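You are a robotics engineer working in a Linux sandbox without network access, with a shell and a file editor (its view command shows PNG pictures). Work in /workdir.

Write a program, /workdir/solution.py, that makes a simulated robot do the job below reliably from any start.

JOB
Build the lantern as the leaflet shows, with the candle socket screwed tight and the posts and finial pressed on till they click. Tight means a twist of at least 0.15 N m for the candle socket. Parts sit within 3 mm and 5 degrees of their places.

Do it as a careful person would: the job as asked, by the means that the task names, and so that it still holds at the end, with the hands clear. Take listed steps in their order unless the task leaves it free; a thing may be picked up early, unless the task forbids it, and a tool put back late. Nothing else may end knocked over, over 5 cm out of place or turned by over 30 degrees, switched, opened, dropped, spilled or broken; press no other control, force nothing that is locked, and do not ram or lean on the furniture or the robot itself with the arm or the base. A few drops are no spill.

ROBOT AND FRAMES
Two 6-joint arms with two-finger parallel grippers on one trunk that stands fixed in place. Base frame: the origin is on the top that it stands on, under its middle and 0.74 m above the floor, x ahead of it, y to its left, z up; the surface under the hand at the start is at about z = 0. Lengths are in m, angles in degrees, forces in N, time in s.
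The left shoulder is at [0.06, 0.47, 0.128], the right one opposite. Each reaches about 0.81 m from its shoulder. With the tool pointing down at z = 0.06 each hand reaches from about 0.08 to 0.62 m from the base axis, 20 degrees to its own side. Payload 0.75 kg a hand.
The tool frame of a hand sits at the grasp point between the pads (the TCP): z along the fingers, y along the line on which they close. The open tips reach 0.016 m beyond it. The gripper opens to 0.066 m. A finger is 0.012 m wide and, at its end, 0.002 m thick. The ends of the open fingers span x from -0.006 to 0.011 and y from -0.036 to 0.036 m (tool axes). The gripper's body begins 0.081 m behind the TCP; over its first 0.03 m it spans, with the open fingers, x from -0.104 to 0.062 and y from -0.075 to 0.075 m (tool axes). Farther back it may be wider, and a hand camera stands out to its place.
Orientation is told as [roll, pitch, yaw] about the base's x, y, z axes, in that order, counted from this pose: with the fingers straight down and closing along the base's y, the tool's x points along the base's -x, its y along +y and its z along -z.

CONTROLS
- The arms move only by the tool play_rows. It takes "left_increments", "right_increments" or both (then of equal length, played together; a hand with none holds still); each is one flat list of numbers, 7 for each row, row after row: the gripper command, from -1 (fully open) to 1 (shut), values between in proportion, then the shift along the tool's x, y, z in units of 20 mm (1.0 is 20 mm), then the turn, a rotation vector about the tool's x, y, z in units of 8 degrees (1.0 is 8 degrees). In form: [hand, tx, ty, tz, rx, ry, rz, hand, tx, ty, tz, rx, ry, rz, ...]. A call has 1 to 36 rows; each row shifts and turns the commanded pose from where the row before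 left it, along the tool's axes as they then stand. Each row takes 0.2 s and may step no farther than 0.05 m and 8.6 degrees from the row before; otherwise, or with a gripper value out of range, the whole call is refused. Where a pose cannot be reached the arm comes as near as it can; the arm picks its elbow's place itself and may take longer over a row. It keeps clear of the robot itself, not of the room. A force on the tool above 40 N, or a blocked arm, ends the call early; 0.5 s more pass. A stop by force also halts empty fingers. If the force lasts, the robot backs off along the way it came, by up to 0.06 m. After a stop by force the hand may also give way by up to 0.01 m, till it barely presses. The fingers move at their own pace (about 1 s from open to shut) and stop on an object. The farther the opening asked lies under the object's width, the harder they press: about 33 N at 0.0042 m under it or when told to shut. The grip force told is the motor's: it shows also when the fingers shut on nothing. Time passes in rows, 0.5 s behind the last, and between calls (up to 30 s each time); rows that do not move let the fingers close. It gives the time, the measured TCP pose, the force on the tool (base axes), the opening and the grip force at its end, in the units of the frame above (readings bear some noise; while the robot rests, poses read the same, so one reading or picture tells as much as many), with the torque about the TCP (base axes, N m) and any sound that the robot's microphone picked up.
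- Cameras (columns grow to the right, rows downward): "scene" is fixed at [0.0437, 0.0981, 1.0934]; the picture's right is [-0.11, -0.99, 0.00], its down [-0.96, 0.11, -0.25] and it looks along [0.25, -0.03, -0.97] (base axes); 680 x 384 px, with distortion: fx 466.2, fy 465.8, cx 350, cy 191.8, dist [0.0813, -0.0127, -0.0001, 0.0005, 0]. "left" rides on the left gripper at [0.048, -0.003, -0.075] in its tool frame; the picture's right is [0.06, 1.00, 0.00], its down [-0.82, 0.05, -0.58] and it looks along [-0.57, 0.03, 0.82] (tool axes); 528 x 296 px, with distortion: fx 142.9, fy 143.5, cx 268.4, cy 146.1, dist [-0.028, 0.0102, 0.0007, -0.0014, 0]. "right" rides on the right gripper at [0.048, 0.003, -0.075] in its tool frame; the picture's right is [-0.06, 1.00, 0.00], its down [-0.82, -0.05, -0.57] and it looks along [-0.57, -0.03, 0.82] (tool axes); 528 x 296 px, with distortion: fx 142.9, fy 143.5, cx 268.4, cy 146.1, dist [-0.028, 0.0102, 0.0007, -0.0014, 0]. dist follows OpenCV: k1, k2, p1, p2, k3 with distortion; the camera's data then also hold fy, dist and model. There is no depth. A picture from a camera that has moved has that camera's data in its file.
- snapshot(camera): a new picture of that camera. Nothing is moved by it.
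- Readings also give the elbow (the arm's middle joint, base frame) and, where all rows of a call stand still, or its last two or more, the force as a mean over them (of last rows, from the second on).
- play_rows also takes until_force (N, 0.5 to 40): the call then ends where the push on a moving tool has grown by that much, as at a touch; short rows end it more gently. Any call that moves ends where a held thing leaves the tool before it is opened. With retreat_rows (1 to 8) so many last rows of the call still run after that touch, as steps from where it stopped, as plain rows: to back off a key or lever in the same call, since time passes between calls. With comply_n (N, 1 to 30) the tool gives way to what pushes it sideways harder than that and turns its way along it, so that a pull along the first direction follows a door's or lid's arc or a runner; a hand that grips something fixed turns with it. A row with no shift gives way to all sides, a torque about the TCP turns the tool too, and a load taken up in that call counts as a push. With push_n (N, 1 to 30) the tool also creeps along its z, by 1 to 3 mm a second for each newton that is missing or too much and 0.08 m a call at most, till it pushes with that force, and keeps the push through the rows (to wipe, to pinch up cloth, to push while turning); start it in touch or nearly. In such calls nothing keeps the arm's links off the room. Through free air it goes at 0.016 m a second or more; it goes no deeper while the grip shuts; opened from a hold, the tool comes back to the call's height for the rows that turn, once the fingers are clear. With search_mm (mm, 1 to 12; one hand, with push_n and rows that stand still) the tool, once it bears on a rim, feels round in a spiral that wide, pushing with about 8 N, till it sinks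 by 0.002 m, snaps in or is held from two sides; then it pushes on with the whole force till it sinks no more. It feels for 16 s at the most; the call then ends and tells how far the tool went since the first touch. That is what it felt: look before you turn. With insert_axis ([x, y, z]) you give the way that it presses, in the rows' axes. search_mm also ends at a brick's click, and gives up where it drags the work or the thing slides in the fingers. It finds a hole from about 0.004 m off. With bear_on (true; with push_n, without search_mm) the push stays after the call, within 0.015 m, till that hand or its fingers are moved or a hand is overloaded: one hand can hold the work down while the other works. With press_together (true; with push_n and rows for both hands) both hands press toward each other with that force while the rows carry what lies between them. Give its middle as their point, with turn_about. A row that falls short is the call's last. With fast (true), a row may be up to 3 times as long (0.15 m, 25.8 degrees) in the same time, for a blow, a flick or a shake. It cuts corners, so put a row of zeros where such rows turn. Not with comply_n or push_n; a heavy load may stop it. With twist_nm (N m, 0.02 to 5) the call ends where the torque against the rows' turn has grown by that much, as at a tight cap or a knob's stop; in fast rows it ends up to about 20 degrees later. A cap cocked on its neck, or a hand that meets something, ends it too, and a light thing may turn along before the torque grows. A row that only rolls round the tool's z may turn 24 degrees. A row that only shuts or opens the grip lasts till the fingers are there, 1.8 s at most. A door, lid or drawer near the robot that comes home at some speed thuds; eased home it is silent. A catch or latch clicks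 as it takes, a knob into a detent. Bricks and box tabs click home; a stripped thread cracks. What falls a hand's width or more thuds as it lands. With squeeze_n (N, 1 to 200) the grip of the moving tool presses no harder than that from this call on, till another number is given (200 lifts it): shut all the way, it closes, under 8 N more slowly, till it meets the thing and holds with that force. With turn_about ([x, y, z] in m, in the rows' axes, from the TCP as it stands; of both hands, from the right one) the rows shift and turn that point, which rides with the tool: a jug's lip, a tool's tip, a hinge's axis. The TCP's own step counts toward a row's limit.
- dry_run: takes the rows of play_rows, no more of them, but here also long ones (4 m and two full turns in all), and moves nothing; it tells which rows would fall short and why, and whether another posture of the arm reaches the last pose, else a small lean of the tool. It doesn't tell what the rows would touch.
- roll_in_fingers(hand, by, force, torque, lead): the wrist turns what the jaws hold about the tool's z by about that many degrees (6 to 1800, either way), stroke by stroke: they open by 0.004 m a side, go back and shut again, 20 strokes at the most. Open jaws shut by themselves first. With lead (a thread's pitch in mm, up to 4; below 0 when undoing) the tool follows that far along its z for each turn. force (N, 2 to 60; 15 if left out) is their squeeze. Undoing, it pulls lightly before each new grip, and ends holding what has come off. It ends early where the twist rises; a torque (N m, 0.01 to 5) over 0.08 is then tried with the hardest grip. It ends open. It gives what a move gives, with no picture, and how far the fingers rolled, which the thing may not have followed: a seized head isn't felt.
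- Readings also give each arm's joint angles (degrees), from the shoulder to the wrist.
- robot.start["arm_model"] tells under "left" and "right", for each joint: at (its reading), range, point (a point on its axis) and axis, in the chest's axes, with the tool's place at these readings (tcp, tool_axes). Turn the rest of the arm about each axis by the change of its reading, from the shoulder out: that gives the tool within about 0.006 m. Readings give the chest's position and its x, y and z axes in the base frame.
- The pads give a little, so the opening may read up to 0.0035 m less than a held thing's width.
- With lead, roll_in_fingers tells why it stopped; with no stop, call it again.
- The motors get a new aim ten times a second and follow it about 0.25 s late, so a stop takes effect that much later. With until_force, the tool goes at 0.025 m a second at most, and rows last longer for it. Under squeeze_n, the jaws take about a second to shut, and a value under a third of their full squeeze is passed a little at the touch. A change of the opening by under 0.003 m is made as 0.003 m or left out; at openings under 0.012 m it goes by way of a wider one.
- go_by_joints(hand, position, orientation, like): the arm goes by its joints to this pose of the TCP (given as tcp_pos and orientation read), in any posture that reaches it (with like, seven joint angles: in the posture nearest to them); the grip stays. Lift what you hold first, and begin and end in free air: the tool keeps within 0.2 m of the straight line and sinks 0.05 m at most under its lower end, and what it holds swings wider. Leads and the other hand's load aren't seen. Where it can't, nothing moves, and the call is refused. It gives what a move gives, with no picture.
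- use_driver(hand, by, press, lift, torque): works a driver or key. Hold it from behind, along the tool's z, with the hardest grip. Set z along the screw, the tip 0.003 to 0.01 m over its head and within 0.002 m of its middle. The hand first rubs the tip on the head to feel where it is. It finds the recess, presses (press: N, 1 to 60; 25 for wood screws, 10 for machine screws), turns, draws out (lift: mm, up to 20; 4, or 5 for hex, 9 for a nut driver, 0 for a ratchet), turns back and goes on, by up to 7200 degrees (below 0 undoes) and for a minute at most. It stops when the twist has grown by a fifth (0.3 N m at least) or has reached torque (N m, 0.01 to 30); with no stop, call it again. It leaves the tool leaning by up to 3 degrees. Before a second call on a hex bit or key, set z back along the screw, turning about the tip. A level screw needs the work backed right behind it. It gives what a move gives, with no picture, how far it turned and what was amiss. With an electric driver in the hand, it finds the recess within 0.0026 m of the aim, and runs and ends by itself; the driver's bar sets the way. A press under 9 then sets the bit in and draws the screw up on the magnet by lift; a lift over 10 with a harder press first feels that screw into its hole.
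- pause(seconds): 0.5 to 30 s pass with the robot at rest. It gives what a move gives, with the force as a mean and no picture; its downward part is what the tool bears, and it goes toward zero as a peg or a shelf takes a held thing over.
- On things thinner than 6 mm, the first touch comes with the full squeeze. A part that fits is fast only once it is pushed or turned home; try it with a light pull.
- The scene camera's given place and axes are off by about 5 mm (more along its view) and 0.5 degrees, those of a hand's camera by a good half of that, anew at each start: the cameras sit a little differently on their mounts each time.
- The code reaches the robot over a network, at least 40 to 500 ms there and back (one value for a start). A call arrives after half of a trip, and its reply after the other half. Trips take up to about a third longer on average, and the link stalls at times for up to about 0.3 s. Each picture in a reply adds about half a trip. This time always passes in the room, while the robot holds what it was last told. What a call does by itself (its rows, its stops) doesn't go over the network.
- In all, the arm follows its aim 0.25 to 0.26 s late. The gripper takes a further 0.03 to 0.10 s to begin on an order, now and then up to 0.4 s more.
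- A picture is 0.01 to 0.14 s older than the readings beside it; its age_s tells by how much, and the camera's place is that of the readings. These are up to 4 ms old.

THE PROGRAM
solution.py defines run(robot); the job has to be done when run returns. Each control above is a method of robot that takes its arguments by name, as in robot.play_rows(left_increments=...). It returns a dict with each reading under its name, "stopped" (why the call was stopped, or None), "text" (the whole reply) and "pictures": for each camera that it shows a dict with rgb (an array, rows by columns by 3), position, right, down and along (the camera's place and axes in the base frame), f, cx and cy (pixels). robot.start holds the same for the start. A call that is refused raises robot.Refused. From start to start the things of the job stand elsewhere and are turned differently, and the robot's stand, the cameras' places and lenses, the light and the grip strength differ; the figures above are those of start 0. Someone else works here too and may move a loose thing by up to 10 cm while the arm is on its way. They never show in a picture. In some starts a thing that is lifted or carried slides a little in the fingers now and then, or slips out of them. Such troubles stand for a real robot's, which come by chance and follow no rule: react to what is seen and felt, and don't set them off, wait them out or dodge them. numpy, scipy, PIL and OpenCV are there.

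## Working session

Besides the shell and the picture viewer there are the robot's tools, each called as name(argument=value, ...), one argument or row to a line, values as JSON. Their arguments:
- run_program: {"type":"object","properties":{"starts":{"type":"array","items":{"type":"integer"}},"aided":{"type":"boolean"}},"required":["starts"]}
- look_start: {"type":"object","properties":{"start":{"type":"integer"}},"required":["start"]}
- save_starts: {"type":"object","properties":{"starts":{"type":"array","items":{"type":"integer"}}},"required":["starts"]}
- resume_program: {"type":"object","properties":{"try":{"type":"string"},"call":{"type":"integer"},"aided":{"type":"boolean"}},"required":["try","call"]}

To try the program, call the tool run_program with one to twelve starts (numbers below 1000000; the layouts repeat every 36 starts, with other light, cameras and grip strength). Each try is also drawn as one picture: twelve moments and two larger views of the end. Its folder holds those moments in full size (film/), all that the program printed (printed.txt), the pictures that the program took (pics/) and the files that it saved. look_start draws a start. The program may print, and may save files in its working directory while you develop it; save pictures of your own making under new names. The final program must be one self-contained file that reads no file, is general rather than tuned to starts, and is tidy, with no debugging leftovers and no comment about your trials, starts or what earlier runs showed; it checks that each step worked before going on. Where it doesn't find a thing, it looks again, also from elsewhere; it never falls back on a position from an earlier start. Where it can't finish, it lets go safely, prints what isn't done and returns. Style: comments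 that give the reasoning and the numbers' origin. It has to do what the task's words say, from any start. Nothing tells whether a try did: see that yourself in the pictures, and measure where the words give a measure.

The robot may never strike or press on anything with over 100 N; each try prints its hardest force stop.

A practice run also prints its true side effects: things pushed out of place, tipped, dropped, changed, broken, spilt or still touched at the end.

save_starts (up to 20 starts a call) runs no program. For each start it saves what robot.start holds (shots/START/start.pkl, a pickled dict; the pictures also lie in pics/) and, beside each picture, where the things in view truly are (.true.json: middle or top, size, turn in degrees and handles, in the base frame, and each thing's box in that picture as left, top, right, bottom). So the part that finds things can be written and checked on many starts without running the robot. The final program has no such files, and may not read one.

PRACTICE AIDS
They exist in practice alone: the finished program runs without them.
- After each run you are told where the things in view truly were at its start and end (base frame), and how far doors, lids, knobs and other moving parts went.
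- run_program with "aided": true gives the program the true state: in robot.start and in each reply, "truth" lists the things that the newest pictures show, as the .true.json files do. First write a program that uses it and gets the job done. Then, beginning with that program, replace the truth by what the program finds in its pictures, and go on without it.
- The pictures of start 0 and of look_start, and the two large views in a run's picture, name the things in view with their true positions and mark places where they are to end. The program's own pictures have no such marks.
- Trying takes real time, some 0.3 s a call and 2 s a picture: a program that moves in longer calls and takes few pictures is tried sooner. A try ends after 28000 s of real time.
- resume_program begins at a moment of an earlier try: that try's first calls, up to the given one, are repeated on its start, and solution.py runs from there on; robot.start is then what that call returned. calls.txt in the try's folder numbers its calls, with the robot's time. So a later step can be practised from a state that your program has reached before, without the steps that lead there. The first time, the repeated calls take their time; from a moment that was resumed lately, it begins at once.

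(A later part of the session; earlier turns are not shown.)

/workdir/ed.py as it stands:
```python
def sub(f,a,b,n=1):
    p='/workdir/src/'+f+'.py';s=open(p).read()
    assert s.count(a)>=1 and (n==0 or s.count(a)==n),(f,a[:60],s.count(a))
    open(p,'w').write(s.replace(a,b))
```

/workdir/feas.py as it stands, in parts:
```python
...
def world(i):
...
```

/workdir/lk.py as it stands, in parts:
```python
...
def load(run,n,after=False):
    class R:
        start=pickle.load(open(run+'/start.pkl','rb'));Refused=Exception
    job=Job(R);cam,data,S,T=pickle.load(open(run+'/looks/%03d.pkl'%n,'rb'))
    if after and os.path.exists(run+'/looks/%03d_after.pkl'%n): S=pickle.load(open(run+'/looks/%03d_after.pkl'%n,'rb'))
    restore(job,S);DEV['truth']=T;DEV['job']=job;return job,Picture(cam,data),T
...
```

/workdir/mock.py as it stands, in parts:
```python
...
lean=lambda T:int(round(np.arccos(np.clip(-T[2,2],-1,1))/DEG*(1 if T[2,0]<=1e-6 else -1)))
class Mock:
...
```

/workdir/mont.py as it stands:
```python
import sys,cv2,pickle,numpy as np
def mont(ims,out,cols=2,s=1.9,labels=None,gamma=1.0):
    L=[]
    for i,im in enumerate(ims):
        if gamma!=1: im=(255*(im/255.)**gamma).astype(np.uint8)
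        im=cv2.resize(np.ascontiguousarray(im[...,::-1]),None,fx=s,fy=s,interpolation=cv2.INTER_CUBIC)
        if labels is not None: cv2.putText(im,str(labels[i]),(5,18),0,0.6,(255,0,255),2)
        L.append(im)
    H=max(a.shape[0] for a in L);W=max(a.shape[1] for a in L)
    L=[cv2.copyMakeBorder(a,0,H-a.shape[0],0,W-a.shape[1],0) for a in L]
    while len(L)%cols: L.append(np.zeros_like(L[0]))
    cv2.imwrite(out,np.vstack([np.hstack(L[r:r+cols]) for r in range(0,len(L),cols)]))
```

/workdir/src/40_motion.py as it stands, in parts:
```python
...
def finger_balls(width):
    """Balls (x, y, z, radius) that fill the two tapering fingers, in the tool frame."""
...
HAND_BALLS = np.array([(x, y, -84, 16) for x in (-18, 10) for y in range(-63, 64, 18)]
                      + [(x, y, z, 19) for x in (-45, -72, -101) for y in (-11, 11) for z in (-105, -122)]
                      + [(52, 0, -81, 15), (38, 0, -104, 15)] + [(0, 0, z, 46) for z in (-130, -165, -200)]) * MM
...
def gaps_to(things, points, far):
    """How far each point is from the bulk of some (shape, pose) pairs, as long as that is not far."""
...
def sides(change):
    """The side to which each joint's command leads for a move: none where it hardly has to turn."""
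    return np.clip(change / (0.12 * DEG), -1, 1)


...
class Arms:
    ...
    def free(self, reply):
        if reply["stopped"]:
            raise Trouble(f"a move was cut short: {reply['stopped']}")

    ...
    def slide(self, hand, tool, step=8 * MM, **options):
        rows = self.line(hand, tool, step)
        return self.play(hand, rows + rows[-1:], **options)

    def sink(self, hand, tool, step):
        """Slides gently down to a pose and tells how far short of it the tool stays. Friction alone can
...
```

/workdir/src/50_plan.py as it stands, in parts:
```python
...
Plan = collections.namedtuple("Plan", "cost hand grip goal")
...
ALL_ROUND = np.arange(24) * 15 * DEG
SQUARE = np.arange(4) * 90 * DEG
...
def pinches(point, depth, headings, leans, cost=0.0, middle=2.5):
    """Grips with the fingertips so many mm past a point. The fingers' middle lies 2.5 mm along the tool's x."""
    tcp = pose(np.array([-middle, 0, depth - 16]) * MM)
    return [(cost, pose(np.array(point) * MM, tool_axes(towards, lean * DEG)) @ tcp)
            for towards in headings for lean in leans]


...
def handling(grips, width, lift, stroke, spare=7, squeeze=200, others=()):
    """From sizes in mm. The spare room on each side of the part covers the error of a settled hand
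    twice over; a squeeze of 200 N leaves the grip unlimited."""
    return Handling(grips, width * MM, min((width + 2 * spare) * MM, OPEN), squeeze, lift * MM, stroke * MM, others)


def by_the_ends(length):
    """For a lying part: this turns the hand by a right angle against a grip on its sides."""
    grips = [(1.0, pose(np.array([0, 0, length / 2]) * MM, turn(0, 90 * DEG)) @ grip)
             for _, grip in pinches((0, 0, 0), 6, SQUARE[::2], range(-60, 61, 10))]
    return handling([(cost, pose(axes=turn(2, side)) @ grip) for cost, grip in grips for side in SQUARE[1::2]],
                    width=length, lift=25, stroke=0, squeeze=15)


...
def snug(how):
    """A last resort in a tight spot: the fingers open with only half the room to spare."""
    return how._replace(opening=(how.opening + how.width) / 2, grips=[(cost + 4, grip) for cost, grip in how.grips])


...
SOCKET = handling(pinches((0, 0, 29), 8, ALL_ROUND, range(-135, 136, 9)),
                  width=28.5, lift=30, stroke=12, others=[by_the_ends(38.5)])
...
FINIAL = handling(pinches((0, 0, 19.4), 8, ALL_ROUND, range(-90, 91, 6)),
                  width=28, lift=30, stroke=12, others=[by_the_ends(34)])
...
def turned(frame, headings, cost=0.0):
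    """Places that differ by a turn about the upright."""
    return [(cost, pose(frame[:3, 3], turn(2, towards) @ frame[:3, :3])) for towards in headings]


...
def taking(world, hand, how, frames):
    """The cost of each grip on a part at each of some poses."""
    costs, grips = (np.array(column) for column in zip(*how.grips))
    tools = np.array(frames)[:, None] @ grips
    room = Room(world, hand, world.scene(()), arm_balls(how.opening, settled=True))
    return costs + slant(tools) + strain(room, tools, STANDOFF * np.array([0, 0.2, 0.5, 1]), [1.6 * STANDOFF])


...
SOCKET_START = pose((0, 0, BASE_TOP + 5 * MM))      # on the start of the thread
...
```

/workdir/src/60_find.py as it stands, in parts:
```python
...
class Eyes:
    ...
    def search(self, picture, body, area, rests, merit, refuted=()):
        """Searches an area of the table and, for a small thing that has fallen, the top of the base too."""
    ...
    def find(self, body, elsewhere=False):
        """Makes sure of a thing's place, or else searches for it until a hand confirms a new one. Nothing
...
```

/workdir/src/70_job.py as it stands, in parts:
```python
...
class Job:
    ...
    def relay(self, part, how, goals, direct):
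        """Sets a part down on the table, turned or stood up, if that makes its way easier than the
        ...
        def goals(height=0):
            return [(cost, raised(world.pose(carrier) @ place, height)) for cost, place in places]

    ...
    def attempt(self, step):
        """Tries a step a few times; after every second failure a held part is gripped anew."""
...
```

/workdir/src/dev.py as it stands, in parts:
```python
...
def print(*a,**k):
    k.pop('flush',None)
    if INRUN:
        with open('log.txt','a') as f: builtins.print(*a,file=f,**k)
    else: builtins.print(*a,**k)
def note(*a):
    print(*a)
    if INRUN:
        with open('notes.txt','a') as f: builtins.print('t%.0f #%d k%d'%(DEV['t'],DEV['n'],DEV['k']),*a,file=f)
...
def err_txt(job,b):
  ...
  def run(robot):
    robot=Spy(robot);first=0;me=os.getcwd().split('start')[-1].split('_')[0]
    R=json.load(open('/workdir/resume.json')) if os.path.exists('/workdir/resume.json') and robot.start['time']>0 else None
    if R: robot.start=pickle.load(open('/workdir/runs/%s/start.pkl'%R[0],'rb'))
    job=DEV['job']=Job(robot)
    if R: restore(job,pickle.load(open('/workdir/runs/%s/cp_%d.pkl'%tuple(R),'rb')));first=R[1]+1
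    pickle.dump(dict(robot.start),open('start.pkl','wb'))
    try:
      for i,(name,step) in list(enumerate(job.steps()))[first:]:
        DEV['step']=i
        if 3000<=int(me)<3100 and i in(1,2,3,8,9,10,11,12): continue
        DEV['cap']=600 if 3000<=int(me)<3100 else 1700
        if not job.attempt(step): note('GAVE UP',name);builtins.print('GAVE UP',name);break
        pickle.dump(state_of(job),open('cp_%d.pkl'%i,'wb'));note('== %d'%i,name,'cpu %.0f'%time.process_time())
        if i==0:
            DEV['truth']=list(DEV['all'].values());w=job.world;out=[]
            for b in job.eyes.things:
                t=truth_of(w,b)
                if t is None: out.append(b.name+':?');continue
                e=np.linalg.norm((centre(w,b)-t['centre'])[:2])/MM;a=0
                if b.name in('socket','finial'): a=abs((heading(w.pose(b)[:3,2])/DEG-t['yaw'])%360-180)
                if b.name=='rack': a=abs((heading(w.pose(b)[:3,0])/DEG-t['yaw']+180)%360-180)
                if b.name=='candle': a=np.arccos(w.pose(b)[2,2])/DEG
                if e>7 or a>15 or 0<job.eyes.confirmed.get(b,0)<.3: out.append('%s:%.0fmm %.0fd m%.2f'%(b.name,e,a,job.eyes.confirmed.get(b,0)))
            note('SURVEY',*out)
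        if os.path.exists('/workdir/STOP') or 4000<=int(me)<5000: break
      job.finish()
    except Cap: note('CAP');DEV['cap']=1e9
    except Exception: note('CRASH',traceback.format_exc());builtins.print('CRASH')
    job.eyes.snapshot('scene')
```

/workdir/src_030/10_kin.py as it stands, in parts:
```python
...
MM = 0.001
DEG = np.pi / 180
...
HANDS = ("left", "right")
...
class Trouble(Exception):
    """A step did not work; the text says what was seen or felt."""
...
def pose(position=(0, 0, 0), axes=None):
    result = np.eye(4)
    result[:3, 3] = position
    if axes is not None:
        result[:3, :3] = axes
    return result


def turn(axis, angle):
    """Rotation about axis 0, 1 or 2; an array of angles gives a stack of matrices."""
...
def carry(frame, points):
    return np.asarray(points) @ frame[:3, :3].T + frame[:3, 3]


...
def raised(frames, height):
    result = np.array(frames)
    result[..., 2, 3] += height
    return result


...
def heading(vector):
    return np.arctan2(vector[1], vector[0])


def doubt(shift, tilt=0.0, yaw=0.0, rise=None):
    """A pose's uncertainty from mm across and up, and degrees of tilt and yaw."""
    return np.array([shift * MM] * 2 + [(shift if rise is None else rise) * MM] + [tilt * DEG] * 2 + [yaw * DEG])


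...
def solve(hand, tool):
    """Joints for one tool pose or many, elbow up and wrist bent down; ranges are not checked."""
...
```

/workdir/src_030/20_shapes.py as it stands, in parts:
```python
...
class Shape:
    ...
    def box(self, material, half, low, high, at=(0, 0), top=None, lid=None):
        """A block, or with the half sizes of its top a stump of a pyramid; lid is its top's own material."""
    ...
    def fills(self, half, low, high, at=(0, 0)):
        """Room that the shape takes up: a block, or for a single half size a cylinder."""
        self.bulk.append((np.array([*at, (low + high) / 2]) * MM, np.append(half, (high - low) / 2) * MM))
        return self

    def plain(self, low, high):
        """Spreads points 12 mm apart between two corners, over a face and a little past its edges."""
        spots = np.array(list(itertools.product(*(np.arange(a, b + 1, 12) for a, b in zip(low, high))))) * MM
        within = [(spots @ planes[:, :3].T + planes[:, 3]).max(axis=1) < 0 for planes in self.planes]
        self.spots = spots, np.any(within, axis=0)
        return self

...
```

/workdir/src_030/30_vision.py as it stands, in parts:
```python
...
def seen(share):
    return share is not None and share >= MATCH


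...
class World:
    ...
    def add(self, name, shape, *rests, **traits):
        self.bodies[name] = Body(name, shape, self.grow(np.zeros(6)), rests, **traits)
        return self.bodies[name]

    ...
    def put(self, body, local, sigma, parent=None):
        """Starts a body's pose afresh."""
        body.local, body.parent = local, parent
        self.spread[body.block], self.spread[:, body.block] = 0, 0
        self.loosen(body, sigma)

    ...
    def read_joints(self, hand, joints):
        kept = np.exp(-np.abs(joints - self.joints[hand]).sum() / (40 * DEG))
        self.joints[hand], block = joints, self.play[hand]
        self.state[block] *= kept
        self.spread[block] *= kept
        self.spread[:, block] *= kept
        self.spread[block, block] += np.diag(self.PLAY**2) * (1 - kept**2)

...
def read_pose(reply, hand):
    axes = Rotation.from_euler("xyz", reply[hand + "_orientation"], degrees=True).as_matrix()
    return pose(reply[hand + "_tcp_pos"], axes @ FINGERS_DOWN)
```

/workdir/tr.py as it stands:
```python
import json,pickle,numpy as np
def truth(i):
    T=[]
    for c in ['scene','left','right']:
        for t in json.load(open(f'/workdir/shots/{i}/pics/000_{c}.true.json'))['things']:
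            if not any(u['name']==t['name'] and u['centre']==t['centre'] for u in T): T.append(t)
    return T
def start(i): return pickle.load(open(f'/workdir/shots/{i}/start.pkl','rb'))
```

View /workdir/runs/033_start5004/film/08_201s.png

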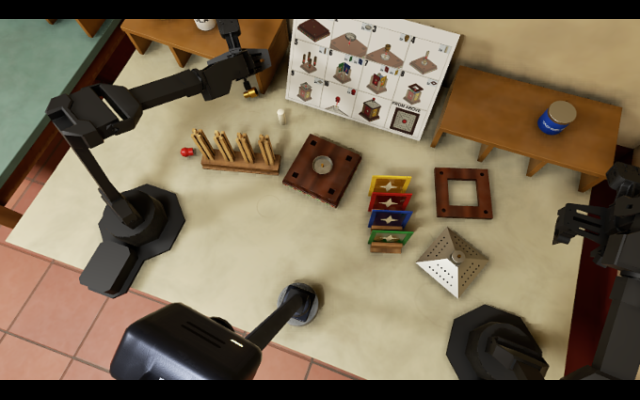

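```bash
cd /workdir; export OMP_NUM_THREADS=1 OPENBLAS_NUM_THREADS=1; cat lk.py | head -30; cat > /tmp/s.py <<'EOF'
import sys;sys.path.insert(0,'/workdir')
from dev_env import *
import glob
for f in sorted(glob.glob('/workdir/runs/033_*/cp_1.pkl')):
    S=pickle.load(open(f,'rb'));print(f.split('/')[-2],S['bodies']['shelves'][1][:3,3],heading(S['bodies']['shelves'][1][:3,0])/DEG,S['bodies']['leaflet'][1][:3,3])
EOF
python3 /tmp/s.py; ls runs/033_start5004/looks | head -50 | tr '\n' ' '; python3 - <<'EOF'
import json,glob
f=sorted(glob.glob('/workdir/shots/0/pics/*scene*.true.json'))
T=json.load(open(f[0]))
T=T if isinstance(T,list) else T.get('things',T)
for t in (T if isinstance(T,list) else T.values()):
    if isinstance(t,dict) and ('tin' in t.get('name','') or 'shel' in t.get('name','')): print(t)
EOF
```

```text
# python3 lk.py RUN n1,n2,... body1,body2 [box] [b]
from dev_env import *
exec(open('src/dev.py').read())
def load(run,n,after=False):
    class R:
        start=pickle.load(open(run+'/start.pkl','rb'));Refused=Exception
    job=Job(R);cam,data,S,T=pickle.load(open(run+'/looks/%03d.pkl'%n,'rb'))
    if after and os.path.exists(run+'/looks/%03d_after.pkl'%n): S=pickle.load(open(run+'/looks/%03d_after.pkl'%n,'rb'))
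    restore(job,S);DEV['truth']=T;DEV['job']=job;return job,Picture(cam,data),T
def loadcp(run,i):
    class R:
        start=pickle.load(open(run+'/start.pkl','rb'));Refused=Exception
    job=Job(R);restore(job,pickle.load(open(run+'/cp_%d.pkl'%i,'rb')));return job
def rundir(x): return 'runs/%s_start%s'%tuple(x.split('_')) if '_' in x else sorted(_g.glob('runs/%s*'%x))[0]
def body(w,n): return next(b for k,b in w.bodies.items() if k.replace(' pane','').replace(' ','')==n)
import glob as _g
if __name__=='__main__':
    ims=[];box=int(sys.argv[4]) if len(sys.argv)>4 else 0
    items=[x.split(':') if ':' in x else (sys.argv[1],x) for x in sys.argv[2].split(',')];N=len(items);cols=min(N,4 if N in(4,7,8) else 3)
    for r,n in items:
        job,pic,T=load(rundir(r),int(n),not(len(sys.argv)>5 and sys.argv[5]=='b'));w=job.world
        B=[body(w,b) for b in sys.argv[3].split(',') if b!='-']
        s=max(1,min(6,(1500//cols)//box)) if box else (2 if N<3 else 1)
        im=draw(w,pic,[b for b in B if b.known] if '-' not in sys.argv[3] else [],s=s,box=False,flip=False)
        if box:
            b=B[-1];c=pic.pixels(carry(inverse(w.camera(pic.camera)[0])@w.pose(b),b.shape.corners.mean(0)))
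            x0,y0=np.clip(c-box/2,0,pic.size-box).astype(int);im=im[y0*s:(y0+box)*s,x0*s:(x0+box)*s]
        ims.append(im[::-1,::-1] if pic.camera!='scene' else im)
    mont(ims,'v/a.png',cols=cols if box else 1 if N<3 else 2,s=1,labels=[n for r,n in items])
033_start372 [ 0.5439  0.0718 -0.    ] -7.338216359524677e-05 [ 0.5473  0.0628 -0.    ]
033_start373 [ 0.4983  0.023  -0.    ] 0.0010181470560440312 [ 0.4969 -0.0013 -0.    ]
033_start374 [ 0.5457  0.0751 -0.    ] 0.0004233426797543218 [ 0.5385  0.0569 -0.    ]
033_start375 [ 0.5392  0.071  -0.    ] -2.7955753424731692e-06 [ 0.5001  0.0814 -0.    ]
033_start376 [ 0.5521  0.0673 -0.    ] -0.0010362012934585613 [ 0.5543  0.0688 -0.    ]
033_start377 [ 0.5488  0.0731 -0.    ] 3.7235293970018747e-06 [ 0.5307  0.1046 -0.    ]
033_start378 [ 0.5458  0.0709 -0.    ] -0.00014930696093549872 [ 0.5451  0.0704 -0.    ]
033_start379 [ 0.5447  0.0668 -0.    ] -0.0006354833686097075 [0.5016 0.0457 0.    ]
033_start380 [ 0.5446  0.1704 -0.    ] -9.173133864532227e-05 [0.4804 0.1507 0.    ]
033_start5004 [ 0.5422  0.0694 -0.    ] -0.0006859125857833268 [ 0.5509  0.0495 -0.    ]
033_start5009 [ 0.5448  0.075  -0.    ] 0.0006364918166852359 [0.5393 0.0583 0.    ]
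033_start5018 [ 0.5434  0.0718 -0.    ] -0.0002905467447789296 [ 0.5427  0.0601 -0.    ]
001.pkl 002.pkl 002_after.pkl 003.pkl 003_after.pkl 004.pkl 004_after.pkl 005.pkl 005_after.pkl 006.pkl 006_after.pkl 007.pkl 007_after.pkl 008.pkl 008_after.pkl 009.pkl 009_after.pkl 010.pkl 010_after.pkl 011.pkl 011_after.pkl 012.pkl 013.pkl 013_after.pkl 014.pkl 014_after.pkl 015.pkl 016.pkl 016_after.pkl 017.pkl 017_after.pkl 018.pkl 018_after.pkl 019.pkl 019_after.pkl 020.pkl 021.pkl 021_after.pkl 022.pkl 022_after.pkl 023.pkl 024.pkl 024_after.pkl 025.pkl 026.pkl 027.pkl 027_after.pkl 028.pkl 029.pkl 030.pkl {'name': 'tin roof', 'centre': [0.238, -0.328, 0.04], 'size': [0.132, 0.132, 0.079], 'yaw': -23.0, 'tilt': 0, 'foot_top_z': [0.0, 0.079], 'box': [486, 173, 551, 241]}
```

```bash
cd /workdir; export OMP_NUM_THREADS=1 OPENBLAS_NUM_THREADS=1; ls runs/033_start5004/looks | tail -12 | tr '\n' ' '; cat > t38.py <<'EOF'
from lk import *
job,pic,T=load('runs/033_start5004',30,True);w=job.world
print('shelf',w.pose(job.shelves)[:3,3],'socket',w.pose(job.socket)[:3,3]*1e3,w.pose(job.socket)[:3,2])
h='left';P=w.pose(h);print(P[:3,3]*1e3,P[:3,:3].round(2).tolist())
np.set_printoptions(precision=1)
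S=[(job.shelves.shape,w.pose(job.shelves))]
for dz in range(0,70,10):
    Q=raised(P,-dz*MM);out=[]
    for name,b in(('fing',finger_balls(.046)),('hand',HAND_BALLS)):
        g=gaps_to(S,carry(Q,b[:,:3]),.1)-b[:,3];i=g.argmin();out.append('%s %.1f %s at %s'%(name,g[i]/MM,b[i]/MM,carry(Q,b[i,:3])/MM))
    print(dz,'z %.0f'%(Q[2,3]/MM),*out)
EOF
python3 t38.py; python3 lk.py 033_5004 21,22,24,27 socket,shelves
```

```text
027.pkl 027_after.pkl 028.pkl 029.pkl 030.pkl 031.pkl 032.pkl 033.pkl 034.pkl 035.pkl 036.pkl 037.pkl shelf [ 0.5  0.1 -0. ] socket [503.9 390.3  14. ] [ 0.6 -0.8 -0. ]
[511.8 369.5 152.2] [[-0.6, -0.57, 0.56], [-0.44, 0.82, 0.38], [-0.67, -0.02, -0.74]]
0 z 152 fing 20.8 [  7.6 -24.2  15.    1.2] at [529.5 351.9 136.3] hand 54.0 [   0.    0. -130.   46.] at [439.5 320.7 248.6]
10 z 142 fing 11.3 [  7.6 -24.2  15.    1.2] at [529.5 351.9 126.3] hand 54.0 [   0.    0. -130.   46.] at [439.5 320.7 238.6]
20 z 132 fing 3.8 [  3.3 -24.2  15.    1.2] at [532.1 353.8 119.2] hand 54.0 [   0.    0. -130.   46.] at [439.5 320.7 228.6]
30 z 122 fing -1.1 [ -1.  -24.2  15.    1.2] at [534.7 355.7 112.2] hand 54.0 [   0.    0. -130.   46.] at [439.5 320.7 218.6]
40 z 112 fing -1.1 [ -1.  -24.2  15.    1.2] at [534.7 355.7 102.2] hand 54.0 [   0.    0. -130.   46.] at [439.5 320.7 208.6]
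50 z 102 fing -1.1 [ -1.  -24.2  15.    1.2] at [534.7 355.7  92.2] hand 54.0 [   0.    0. -130.   46.] at [439.5 320.7 198.6]
60 z 92 fing -1.1 [ -1.  -24.2  15.    1.2] at [534.7 355.7  82.2] hand 52.8 [-18. -45. -84.  16.] at [501.8 309.  167.3]
```

```bash
cd /workdir; for f in runs/02[2-9]_*/log.txt runs/03*/log.txt; do grep -A3 "squeeze_n': 15} F.*w3[2-8]" $f | head -4 | tr '\n' '|' | sed 's/err[^|]*//g; s/F\[[^]]*\]//g' | cut -c1-200 | sed "s|^|$(basename $(dirname $f)) |"; echo; done | grep -v '^$' | head -40; grep -n "def bars" -A10 src/30_vision.py; grep -n "def socket_shape" -A14 src/20_shapes.py;  grep -n "def finial_shape" -A12 src/20_shapes.py
```

```text
022_start0   #61 t191 l r3 {'squeeze_n': 15}  w37.3  |  #62 t192 l r4   w37.3  |     |SET socket on None lean -20|
022_start1   #468 t943 l r3 {'squeeze_n': 15}  w33.7  |  #469 t945 l r4   w33.7  |     |SET finial on None lean -13|
023_start12   #64 t184 r r3 {'squeeze_n': 15}  w38.6  |  #65 t186 r r6   w37.6  |     |SET socket on None lean 20|
023_start13   #57 t167 l r3 {'squeeze_n': 15}  w37.4  |  #58 t169 l r7   w2.7 row 6 (left hand): held thing left tool |     |  a move was cut short: stopped in row 6 (left hand): the held thing left the tool; the
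023_start7   #78 t244 l r3 {'squeeze_n': 15}  w37.4  |  #79 t247 l r7   w37.4  |     |SET socket on None lean -10|
025_start10   #480 t1070 l r3 {'squeeze_n': 15}  w33.4  |  #481 t1072 l r4   w33.4  |     |SET finial on None lean 13|
025_start26   #461 t970 l r3 {'squeeze_n': 15}  w33.7  |  #462 t971 l r4   w33.7  |     |SET finial on None lean 13|
025_start5   #532 t1271 l r3 {'squeeze_n': 15}  w33.5  |  #533 t1274 l r10   w33.5  |     |SET finial on None lean -41|
027_start108   #59 t186 l r3 {'squeeze_n': 15}  w37.5  |  #60 t190 l r12   w37.5  |     |SET socket on None lean -20|
027_start109   #444 t945 l r3 {'squeeze_n': 15}  w33.4  |  #445 t946 l r4   w33.4  |     |SET finial on None lean 13|
027_start2003   #58 t170 l r3 {'squeeze_n': 15}  w37.3  |  #59 t172 l r4   w37.3  |     |SET socket on None lean -10|
027_start2006   #474 t956 l r3 {'squeeze_n': 15}  w33.6  |  #475 t958 l r4   w33.6  |     |SET finial on None lean 13|
032_start365   #476 t1017 l r3 {'squeeze_n': 15}  w33.6  |  #477 t1020 l r11   w33.6  |     |SET finial on None lean -31|
033_start372   #56 t177 r r3 {'squeeze_n': 15}  w38.8  |  #57 t179 r r6   w37.6  |     |SET socket on None lean 20|
033_start373   #54 t163 l r3 {'squeeze_n': 15}  w37.7  |  #55 t165 l r7   w37.6  |     |SET socket on None lean 0|
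033_start5004   #55 t160 l r3 {'squeeze_n': 15}  w37.2  |  #56 t163 l r12   w0.0 row 10 (left hand): held thing left tool |     |  a move was cut short: stopped in row 10 (left hand): the held thing left the tool; 
033_start5009   #474 t1043 l r3 {'squeeze_n': 15}  w33.5  |  #475 t1046 l r11   w33.5  |     |SET finial on None lean -31|
376:    def bars(self, hand, joints):
377-        """Which of some rows of joints lie near those to which the arm would not go."""
378-        apart = np.abs(joints[..., None, :] - np.reshape(self.barred[hand], (-1, 6))).max(axis=-1)
379-        return (apart < 12 * DEG).any(axis=-1)
380-
381-    def links(self, hand, joints):
382-        return self.footing(hand) @ links(hand, joints + self.state[self.offset[hand]])
383-
384-    def arm(self, hand, joints):
385-        """An arm's parts as (shape, pose) pairs."""
386-        return list(zip((*self.limbs, hand_shape(round(self.width[hand], 3))), self.links(hand, joints)))
167:def socket_shape(stem=8.9, neck=14.2, shoulder=18.9, cup=14.4, high=38.5, bore=10.7):
168-    shape = Shape().lathe("brass wall", [(stem, 0), (stem, neck), (cup, shoulder), (cup, high - 0.1)])
169-    shape.lathe("brass", [(cup, high - 0.1), (cup, high)]).lathe("groove", [(bore, high), (bore, high + 0.05)])
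170-    return shape.fills(14.3, 18, 39).fills(9, 0, 18)
171-
172-
173-def candle_shape(radius=9.8, high=CANDLE_LENGTH / MM):
174-    shape = Shape().lathe("wax", [(radius, 0), (radius, high - 0.1)])
175-    return shape.lathe("lit wax", [(radius, high - 0.1), (radius, high)]).fills(10, 0, 61)
176-
177-
178-def post_shape(half=11.5, high=130.1, peg=4.2, tip=141.7, groove=2.6):
179-    shape = Shape(creases=True).box("pine", half, 0, high).box("pine", 6.5, -14, 0)
180-    shape.box("groove", (half + 0.05, groove), 0.1, high - 8).box("groove", (groove, half + 0.05), 0.1, high - 8)
181-    # The grooves run out into funnels, so their ends show no edge.
214:def finial_shape(collar=10.7, neck=12, belly=13.8, waist=19.4, upper=10.7, shoulder=29.1, crown=2, high=34):
215-    profile = [(collar, 0), (collar, neck), (belly, waist), (upper, shoulder), (crown, high)]
216-    return Shape().lathe("red", profile).fills(14, 0, 34)
217-
218-
219-def holder_shape(long=108, wide=24.3, step=6, high=24):
220-    return Shape().box("oak", (long, 30), 0, step).box("oak", (long, wide), step, high).fills((long, 30), 0, high)
221-
222-
223-def rack_shape():
224-    """The tops of the slots' cheeks catch the light, and look as pale as pine."""
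225-    shape = Shape().box("oak", (40, 90), 0, 8)
226-    for slot, side in itertools.product(PANE_SLOTS, (1, -1)):
```

```bash
cd /workdir; export OMP_NUM_THREADS=1 OPENBLAS_NUM_THREADS=1; python3 lk.py 033_5004 21,22,24,27 socket,shelves && echo ok
```

```text
ok
```

View /workdir/v/a.png

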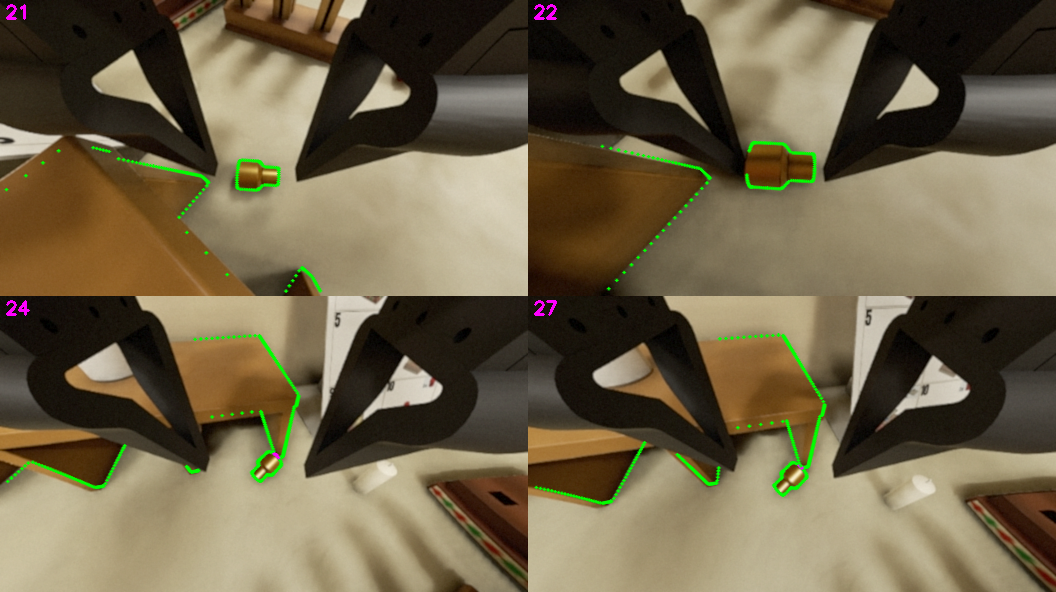

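```bash
cd /workdir; grep -l "does not let the fingers" runs/02[5-9]_*/notes.txt runs/03*/notes.txt runs/030*/printed.txt 2>/dev/null | wc -l; grep -h "does not let the fingers" runs/02[5-7]_*/notes.txt runs/03*/notes.txt runs/030*/printed.txt | cut -c1-150 | head; grep -n "class NoWay\|class Trouble\|class Missing\|class Lost" -A3 src/*.py | head -40; grep -n "barred" src/*.py; sed -n 60,124p src/dev.py | cut -c1-200 | grep -n "sink\|travel" 
```

```text
1
t1187 #501 k187 TROUBLE the finial does not let the fingers down round it 
t1233 #516 k191 TROUBLE the finial does not let the fingers down round it regrip
src/10_kin.py:28:class Trouble(Exception):
src/10_kin.py-29-    """A step did not work; the text says what was seen or felt."""
src/10_kin.py-30-
src/10_kin.py-31-
src/10_kin.py:32:class NoWay(Trouble):
src/10_kin.py-33-    """An arm cannot get to a pose; nothing has moved."""
src/10_kin.py-34-
src/10_kin.py-35-
src/10_kin.py:36:class Missing(Trouble):
src/10_kin.py-37-    """A thing is not where it was thought to be."""
src/10_kin.py-38-
src/10_kin.py-39-    def __init__(self, body, text="is not where it was"):
--
src/10_kin.py:44:class Lost(Missing):
src/10_kin.py-45-    """A search of the whole table has not found a thing."""
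src/10_kin.py-46-
src/10_kin.py-47-
src/30_vision.py:266:        self.barred = {hand: [] for hand in HANDS}      # joints to which an arm would not go
src/30_vision.py:378:        apart = np.abs(joints[..., None, :] - np.reshape(self.barred[hand], (-1, 6))).max(axis=-1)
src/40_motion.py:199:            self.world.barred[hand].append(aims[-1])
src/40_motion.py:253:                self.world.barred[hand].append(goal)
46:  for _n in('travel','slide'):
52:  @wrap(Arms,'sink')
```

```bash
cd /workdir; export OMP_NUM_THREADS=1 OPENBLAS_NUM_THREADS=1; rm -rf src_033; cp -r src src_033; python3 - <<'EOF'
from ed import sub
sub('20_shapes','''    """The two shelves at the back of the table; the origin lies midway between their fronts."""
''','''    """The two shelves at the back of the table; the origin lies midway between their fronts. They are
    only placed from afar, so they are taken to fill 4 mm more than is seen."""
''')
sub('20_shapes','''        shape.box("shelf", (deep / 2, wide / 2), high - slab, high, at).fills((deep / 2, wide / 2), 0, high, at)
''','''        shape.box("shelf", (deep / 2, wide / 2), high - slab, high, at)
        shape.fills((deep / 2 + 4, wide / 2 + 4), 0, high + 4, at)
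''')
sub('40_motion','''        """Goes to a pose round whatever is in the way, ready to sink from there; into a tight place it
        goes straight down. The other arm withdraws if it hinders that or the poses that come next."""''',
'''        """Goes to a pose round whatever is in the way, ready to sink from there; into a tight place it
        feels its way straight down. The other arm withdraws if it hinders that or the poses that come next."""''')
sub('40_motion','''            self.free(self.slide(hand, tool))

    def visit''','''            if self.sink(hand, tool, 8 * MM) > 8 * MM:
                if not world.load(hand):
                    world.barred[hand].append(goals[0])
                raise Trouble(f"the {hand} hand has touched something on its way down")

    def visit''')
sub('50_plan','''def by_the_ends(length):
    """For a lying part: this turns the hand by a right angle against a grip on its sides."""
    grips = [(1.0, pose(np.array([0, 0, length / 2]) * MM, turn(0, 90 * DEG)) @ grip)
             for _, grip in pinches((0, 0, 0), 6, SQUARE[::2], range(-60, 61, 10))]
    return handling([(cost, pose(axes=turn(2, side)) @ grip) for cost, grip in grips for side in SQUARE[1::2]],
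                    width=length, lift=25, stroke=0, squeeze=15)
''','''def by_the_ends(length, depth):
    """For a lying part: this turns the hand by a right angle against a grip on its sides. The pads
    have to go deep enough to bear on both ends at one height, or they tip the part out."""
    grips = [(1.0, pose(np.array([0, 0, length / 2]) * MM, turn(0, 90 * DEG)) @ grip)
             for _, grip in pinches((0, 0, 0), depth, SQUARE[::2], range(-60, 61, 10))]
    return handling([(cost, pose(axes=turn(2, side)) @ grip) for cost, grip in grips for side in SQUARE[1::2]],
                    width=length, lift=25, stroke=0, squeeze=15)


def by_the_foot(width):
    """For a lying part whose thick end is out of reach. The fingers lean away from that end, and so miss it."""
    leans = [side * lean for lean in range(100, 151, 10) for side in (1, -1)]
    return handling(pinches((0, 0, 6), 4, ALL_ROUND, leans, 4.0), width, lift=30, stroke=0)
''')
sub('50_plan','others=[by_the_ends(38.5)])','others=[by_the_ends(38.5, 9), by_the_foot(17.8)])')
sub('50_plan','others=[by_the_ends(34)])','others=[by_the_ends(34, 6), by_the_foot(21.4)])')
EOF
sed -n 100,124p src/dev.py | cut -c1-220; sed -n 60,75p src/dev.py | cut -c1-260
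(python3 mock.py 0 1 2 3 4 5 6 7 8 9 10 11 12 13 14 15 16 17 > /tmp/a.txt 2>&1 &); python3 mock.py 26 18 19 20 21 22 23 24 25 27 28 29 30 31 32 33 34 35 > /tmp/b.txt 2>&1; sleep 20; cat /tmp/a.txt /tmp/b.txt | python3 -c "
import sys,re
for l in sys.stdin:
    w=l.split()
    print(' '.join(x for i,x in enumerate(w) if i==0 or not re.match(r'(dis|can|pos|gre|blu|red|yel|fra|roo|sw)',x) or re.search(r'\((\d\d|[6-9])\)|D|R',x)))"
```

```text
    e=np.linalg.norm((centre(self.world,b)-T['centre'])[:2])/MM if T else -1
    (note if (e>32 and r) or (r and DEV.get('step') and self.picture.camera=='scene') else print)('  search',b.name,self.picture.camera,'k%d'%DEV['k'],r,'m%.2f'%(self.merit(1) if r else 0),'err %.0f'%e,'%.0fs'%(time.proc
    return r
  @wrap(Eyes,'find')
  def _(f,self,body,**k): print(' FIND',body.name,k);return f(self,body,**k)
  for _n in('travel','slide'):
    @wrap(Arms,_n)
    def _(f,self,hand,tool,*a,**k):
        n0=DEV['n'];r=f(self,hand,tool,*a,**k)
        if DEV['n']>n0: print('     err',twist_txt(self.world.pose(hand),tool))
        return r
  @wrap(Arms,'sink')
  def _(f,self,*a):
    r=f(self,*a);(note if r>5.5*MM else print)('   short %.1f'%(r/MM));return r
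  @wrap(Job,'take')
  def _(f,self,part,how,plan):
    if part in self.eyes.upset: note('   RETAKE',part.name,'on',part.parent and part.parent.name,'tilt %.0f z %.0f'%(np.arccos(self.world.pose(part)[2,2])/DEG,centre(self.world,part)[2]/MM),err_txt(self,part))
    print('TAKE',part.name,plan.hand,'lean',lean(self.world.pose(part)@plan.grip),'cost %.1f'%plan.cost);f(self,part,how,plan)
    me=int(os.getcwd().split('start')[-1].split('_')[0]);todo=INJ.get(me,{});where=todo.pop(part.name.split()[0]+(str(1+sum(p.fast for p in self.posts)) if part in self.posts else ''),None)
    if where:
        w,a,h=self.world,self.arms,plan.hand;P=w.pose(part);low=self.eyes.marks(part)[:,2].min();note('INJECT',part.name,where)
        if where.startswith('fly'):
            way=unit((w.pose(self.base)-P)[:3,3]*(1,1,0))*(.07 if part in self.posts else .025)+.04*UP
            aims=a.line(h,pose(way)@w.pose(h),12*MM);k=min(int(where[3])-1,len(aims)-1);aims=aims[:k+2]
            a.opening[h]=np.array([0]*k+[how.width+16*MM]*(len(aims)-k))
    return min(c,key=lambda t:np.linalg.norm(t['centre']-centre(w,b))) if c else None
def err_txt(job,b):
    w=job.world
    if not b.known or not job.base.known: return ''
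    t=truth_of(w,b)
    if t is None: return ''
    if b.name!='base':
        e=centre(w,b)-t['centre'];B=DEV['known'].get('base')
        if B is not None and np.linalg.norm(B-t['centre'])<.4: e=e-(centre(w,job.base)-B)
    else: DEV['known']['base']=np.array(t['centre']);e=centre(w,b)-t['centre']
    return 'E[%.1f %.1f %.1f]'%tuple(e/MM)
INJ={2001:{'candle':'tilt','finial':'mid'},2002:{'post1':'mid','frame':'rise'},2003:{'candle':'tilt','post3':'mid'},2004:{'post2':'mid','roof':'mid'},
 2005:{'candle':'mid','post4':'mid'},2006:{'socket':'mid','frame':'mid'},2007:{'dish':'mid','post1':'rise','finial':'rise'},2008:{'candle':'tilt','yellow':'rise','finial':'table'}}
for _s in range(3000,3100):
    _r=np.random.default_rng(_s);INJ[_s]={'post%d'%(k+1):str(_r.choice(['fly2','fly3','fly4','fly5','fly6'])) for k in range(4)};INJ[_s].update(green=str(_r.choice(['rise','fly1'])),blue=str(_r.choice(['rise','fly1','fly2'])))
if INRUN:
0 soc:l-30(7)D5/50-30R soc:l-36(2)54 fra:r35(2)D5/2435 fin:l-22(2)60 | 801s 233 calls cpu 22
the right arm has no free way
1 soc:l-27(2)63 fin:l-13(9)-13R fin:l-34(1)48 | 804s 227 calls cpu 35
2 soc:l45(2)-45 fra:r45(3)D20/5045 fin:l8(3)90 | 769s 221 calls cpu 20
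3 soc:l-36(2)54 fin:l10(3)-72 | 765s 219 calls cpu 27
4 soc:l27(3)-63 gre:l40(10)40 fra:r15(1)D35/3115 fin:l-4(3)78 | 794s 225 calls cpu 27
5 soc:l-27(2)63 fra:r35(2)D25/5035 fin:l-18(9)-18R fin:l-34(1)48 | 796s 232 calls cpu 29
6 soc:l-27(4)63 fra:r55(4)D25/5055 fin:l-16(2)66 | 790s 223 calls cpu 20
7 soc:l36(6)36R soc:r-36(2)54 fin:l-8(5)-90 | 850s 235 calls cpu 33
8 soc:l-36(2)54 fra:r35(2)D5/5035 fin:l-28(2)54 | 804s 223 calls cpu 19
9 soc:l-36(2)54 fin:l-34(2)48 | 803s 220 calls cpu 23
10 soc:l0(5)0R soc:l-36(2)54 fin:l-18(9)-18R fin:l-40(1)42 | 835s 242 calls cpu 26
11 soc:l36(2)-54 fin:l-8(8)-90 | 774s 219 calls cpu 32
12 soc:r9(6)9R soc:l-36(2)54 fra:r35(2)D5/1435 fin:l-2(4)-84 | 871s 237 calls cpu 30
13 soc:l18(6)18R soc:l-36(2)54 red:l50(6)50 fin:l-28(1)54 | 839s 231 calls cpu 44
14 soc:l-27(2)63 fra:r25(1)D15/5025 fin:l-34(2)48 | 814s 225 calls cpu 27
15 soc:l18(5)18R soc:l-27(2)63 fra:r25(2)D40/3825 fin:l8(5)90 | 861s 237 calls cpu 23
16 soc:l-27(2)63 fra:r35(2)D30/3835 fin:l-28(2)54 | 760s 220 calls cpu 23
26 soc:l0(5)0R soc:l-36(2)54 fin:l21(9)21R fin:l-34(1)48 | 853s 240 calls cpu 38
18 soc:r27(3)-63 fin:l-34(1)48 | 767s 216 calls cpu 28
19 soc:l-27(2)63 fin:l-28(1)54 | 765s 219 calls cpu 23
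20 soc:l27(3)-63 fin:l-34(1)48 | 788s 223 calls cpu 22
21 soc:l-36(2)54 fra:r25(1)D10/5025 fin:l-8(5)-90 | 814s 228 calls cpu 20
22 soc:r-36(2)54 fin:l-22(2)60 | 776s 221 calls cpu 20
23 soc:l-20(6)-20R soc:l-36(2)54 fin:l-34(1)48 | 826s 231 calls cpu 25
24 soc:l-9(5)-9R soc:l-36(2)54 fin:l-28(2)54 | 808s 231 calls cpu 44
25 soc:l36(2)-54 fra:r55(4)D20/5055 fin:l8(3)90 | 812s 223 calls cpu 17
27 soc:l27(3)-63 fra:r35(2)D15/5035 fin:l-28(1)54 | 803s 222 calls cpu 21
28 soc:l-18(6)-18R soc:l-36(2)54 gre:l50(11)50 fin:l10(3)-72 | 859s 240 calls cpu 30
29 soc:l-36(2)54 fra:r35(2)D20/5035 fin:l-34(1)48 | 786s 220 calls cpu 16
30 soc:l27(3)-63 fin:l-40(1)42 | 806s 223 calls cpu 25
31 soc:l9(5)9R soc:l-27(2)63 fin:l4(3)-78 | 827s 232 calls cpu 25
32 soc:l0(5)0R soc:l-36(2)54 fin:l-34(1)48 | 809s 229 calls cpu 27
33 soc:l0(5)0R soc:l-36(2)54 fin:l-2(4)-84 | 852s 235 calls cpu 32
34 soc:l0(5)0R soc:l-36(2)54 fin:l-34(1)48 | 842s 233 calls cpu 24
35 soc:l-36(2)54 fra:r35(2)D5/5035 fin:l-2(4)-84 | 791s 220 calls cpu 19
```

```bash
cd /workdir; export OMP_NUM_THREADS=1 OPENBLAS_NUM_THREADS=1; cat > t39.py <<'EOF'
# costs of each relay handling for socket / finial at the start layouts
from dev_env import *
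import feas,mock
from mock import Mock,lean
def prep(i):
    R=Mock(i);R.W=feas.world(i);mock.OUT=[];job=mock.Job(R)
    for k,b in R.W.bodies.items():
        if k in job.world.bodies: job.world.put(job.world.bodies[k],R.W.pose(b),doubt(1,0,1,0))
    return job
if __name__=='__main__':
  for i in map(int,sys.argv[1:]):
    job=prep(i);w=job.world;out=[]
    for part,how in((job.socket,mock.SOCKET),(job.finial,mock.FINIAL)):
        o=[]
        for way in(how,*how.others):
            c={h:mock.taking(w,h,way,[w.pose(part)])[0] for h in HANDS};h=min(c,key=lambda h:c[h].min())
            o.append('%s%d:%.1f'%(h[0],lean(w.pose(part)@way.grips[c[h].argmin()][1]),c[h].min()))
        out.append(part.name+str((w.pose(part)[:2,3]*1e3).astype(int))+' '+' '.join(o))
    print(i,*out)
EOF
python3 t39.py 0 1 5 7 10 11 12 13 15 23 24 26 28 31 32 33 34
```

```text
0 socket[496 398] l-47:9.6 l-30:1.6 l-33:7.3 finial[293 439] l-10:0.3 l-13:2.7 l18:inf
1 socket[126 350] l-9:0.1 l120:inf l10:inf finial[480 364] l-15:14.1 l21:3.0 l28:4.7
5 socket[457 228] l0:0.1 l0:1.0 l10:4.1 finial[199 394] l-15:12.8 l-21:2.9 l-18:4.7
7 socket[383 317] l36:0.7 l-10:1.6 l30:4.7 finial[400 398] l-8:0.7 l13:2.7 l18:4.7
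10 socket[447 323] l0:0.0 l0:1.1 l10:4.0 finial[478 465] l-15:13.1 l21:3.0 l-18:4.6
11 socket[315 -95] r-9:0.4 r0:1.1 r18:6.2 finial[114 203] l2:0.1 l8:2.5 l18:4.5
12 socket[408 -29] r18:1.1 r20:1.2 r10:5.7 finial[445  89] l4:0.1 l-21:3.3 l23:12.8
13 socket[388 297] l27:0.5 l0:1.0 l20:4.4 finial[379 397] l-2:0.1 l13:3.0 l-18:4.6
15 socket[444 179] l18:0.3 l0:1.0 l10:4.2 finial[120 307] l8:2.4 l8:2.5 l-18:4.5
23 socket[217 437] l15:4.3 l-20:1.2 l10:5.6 finial[198 259] l-4:0.2 l8:2.5 l18:5.2
24 socket[158 311] l-9:0.3 l-30:2.1 l-10:4.5 finial[480 166] l-2:0.1 l13:2.9 l18:7.6
26 socket[148  40] l0:0.0 l0:1.0 l-10:4.1 finial[470 432] l-15:13.0 l21:2.9 l-28:4.9
28 socket[107  17] r-18:0.5 r50:3.4 r-10:4.2 finial[122 121] l2:0.1 l8:2.5 l18:4.5
31 socket[403 136] l9:0.0 l0:1.1 l10:4.1 finial[254 564] l-2:0.0 l8:2.6 l-18:4.4
32 socket[160  45] r0:0.0 l0:1.0 l10:4.1 finial[262 483] l2:0.1 l8:2.5 l18:4.5
33 socket[399 163] l0:0.0 l0:1.1 l10:4.9 finial[190 257] l-8:1.0 l8:2.6 l18:4.8
34 socket[398 247] l0:0.0 l0:1.0 l-10:4.1 finial[411 384] l2:0.1 l8:2.5 l-23:7.2
```

```bash
cd /workdir; export OMP_NUM_THREADS=1 OPENBLAS_NUM_THREADS=1; python3 - <<'EOF'
s=open('src/dev.py').read()
s=s.replace('''        if os.path.exists('/workdir/STOP') or 4000<=int(me)<5000: break
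''','''        if 6000<=int(me)<6100:
            w=job.world;plain=globals()['choose']
            for part,how,k in([(job.socket,SOCKET,1),(job.finial,FINIAL,1),(job.socket,SOCKET,0)] if int(me)%2==0 else [(job.socket,SOCKET,0),(job.socket,SOCKET,0),(job.finial,FINIAL,1),(job.socket,SOCKET,1)]):
                def forced(world,p,h,goals,starts=None):
                    if starts is None and (abs(h.width-how.others[k].width)>1e-4): return [Plan(np.inf,None,None,None)]
                    if starts is None: goals=[g for g in goals if g[1][2,2]<.5]
                    return plain(world,p,h,goals,starts)
                globals()['choose']=forced
                def step():
                    r=job.relay(part,how,turned(w.pose(job.base)@SOCKET_START,ALL_ROUND),Plan(np.inf,None,None,None))
                    note('FORCED',part.name,['ends','foot'][k],r,err_txt(job,part),'tilt %.0f'%(np.arccos(w.pose(part)[2,2])/DEG))
                job.attempt(step)
            break
        if os.path.exists('/workdir/STOP') or 4000<=int(me)<5000: break
''')
s=s.replace('''    if R: robot.start=pickle''','''    now=robot.start
    if R: robot.start=pickle''')
s=s.replace('''first=R[1]+1
''','''first=R[1]+1
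    if R:
        for h in HANDS:
            for _ in range(1): job.world.read_joints(h,solve(h,read_pose(now,h)))
            job.arms.aim[h]=job.world.joints[h];job.world.width[h]=now[h+'_width']
        job.eyes.upset.add(job.socket);job.eyes.find(job.socket)
''')
s=s.replace("if os.path.exists('/workdir/STOP') or 4000","if R or os.path.exists('/workdir/STOP') or 4000")
open('src/dev.py','w').write(s)
EOF
python3 build.py dev; cat > t40.py <<'EOF'
from t39 import *
job=prep(0);w=job.world
for x,y,yaw in((.528,.365,0),(.528,.365,180),(.525,.4,90),(.515,.4,90),(.52,.4,45),(.52,.4,135),(.535,.4,0)):
    w.put(job.socket,pose((x,y,0),turn(2,yaw*DEG))@job.socket.rests[0][0],doubt(1,0,1,0));mock.OUT=[];o=[]
    for way in(mock.SOCKET,*mock.SOCKET.others):
        for ww in(way,mock.snug(way)): o.append('%.1f'%mock.taking(w,'left',ww,[w.pose(job.socket)])[0].min())
    print(x,y,yaw,*o)
EOF
python3 t40.py
```

```text
2770 lines
0.528 0.365 0 inf inf inf inf 4.6 8.6
0.528 0.365 180 0.5 4.5 inf inf inf inf
0.525 0.4 90 inf inf 2.5 6.5 inf inf
0.515 0.4 90 inf inf 2.4 6.6 inf inf
0.52 0.4 45 inf inf inf inf 5.4 9.4
0.52 0.4 135 5.5 5.8 inf inf inf inf
0.535 0.4 0 inf inf inf inf 5.0 9.2
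```

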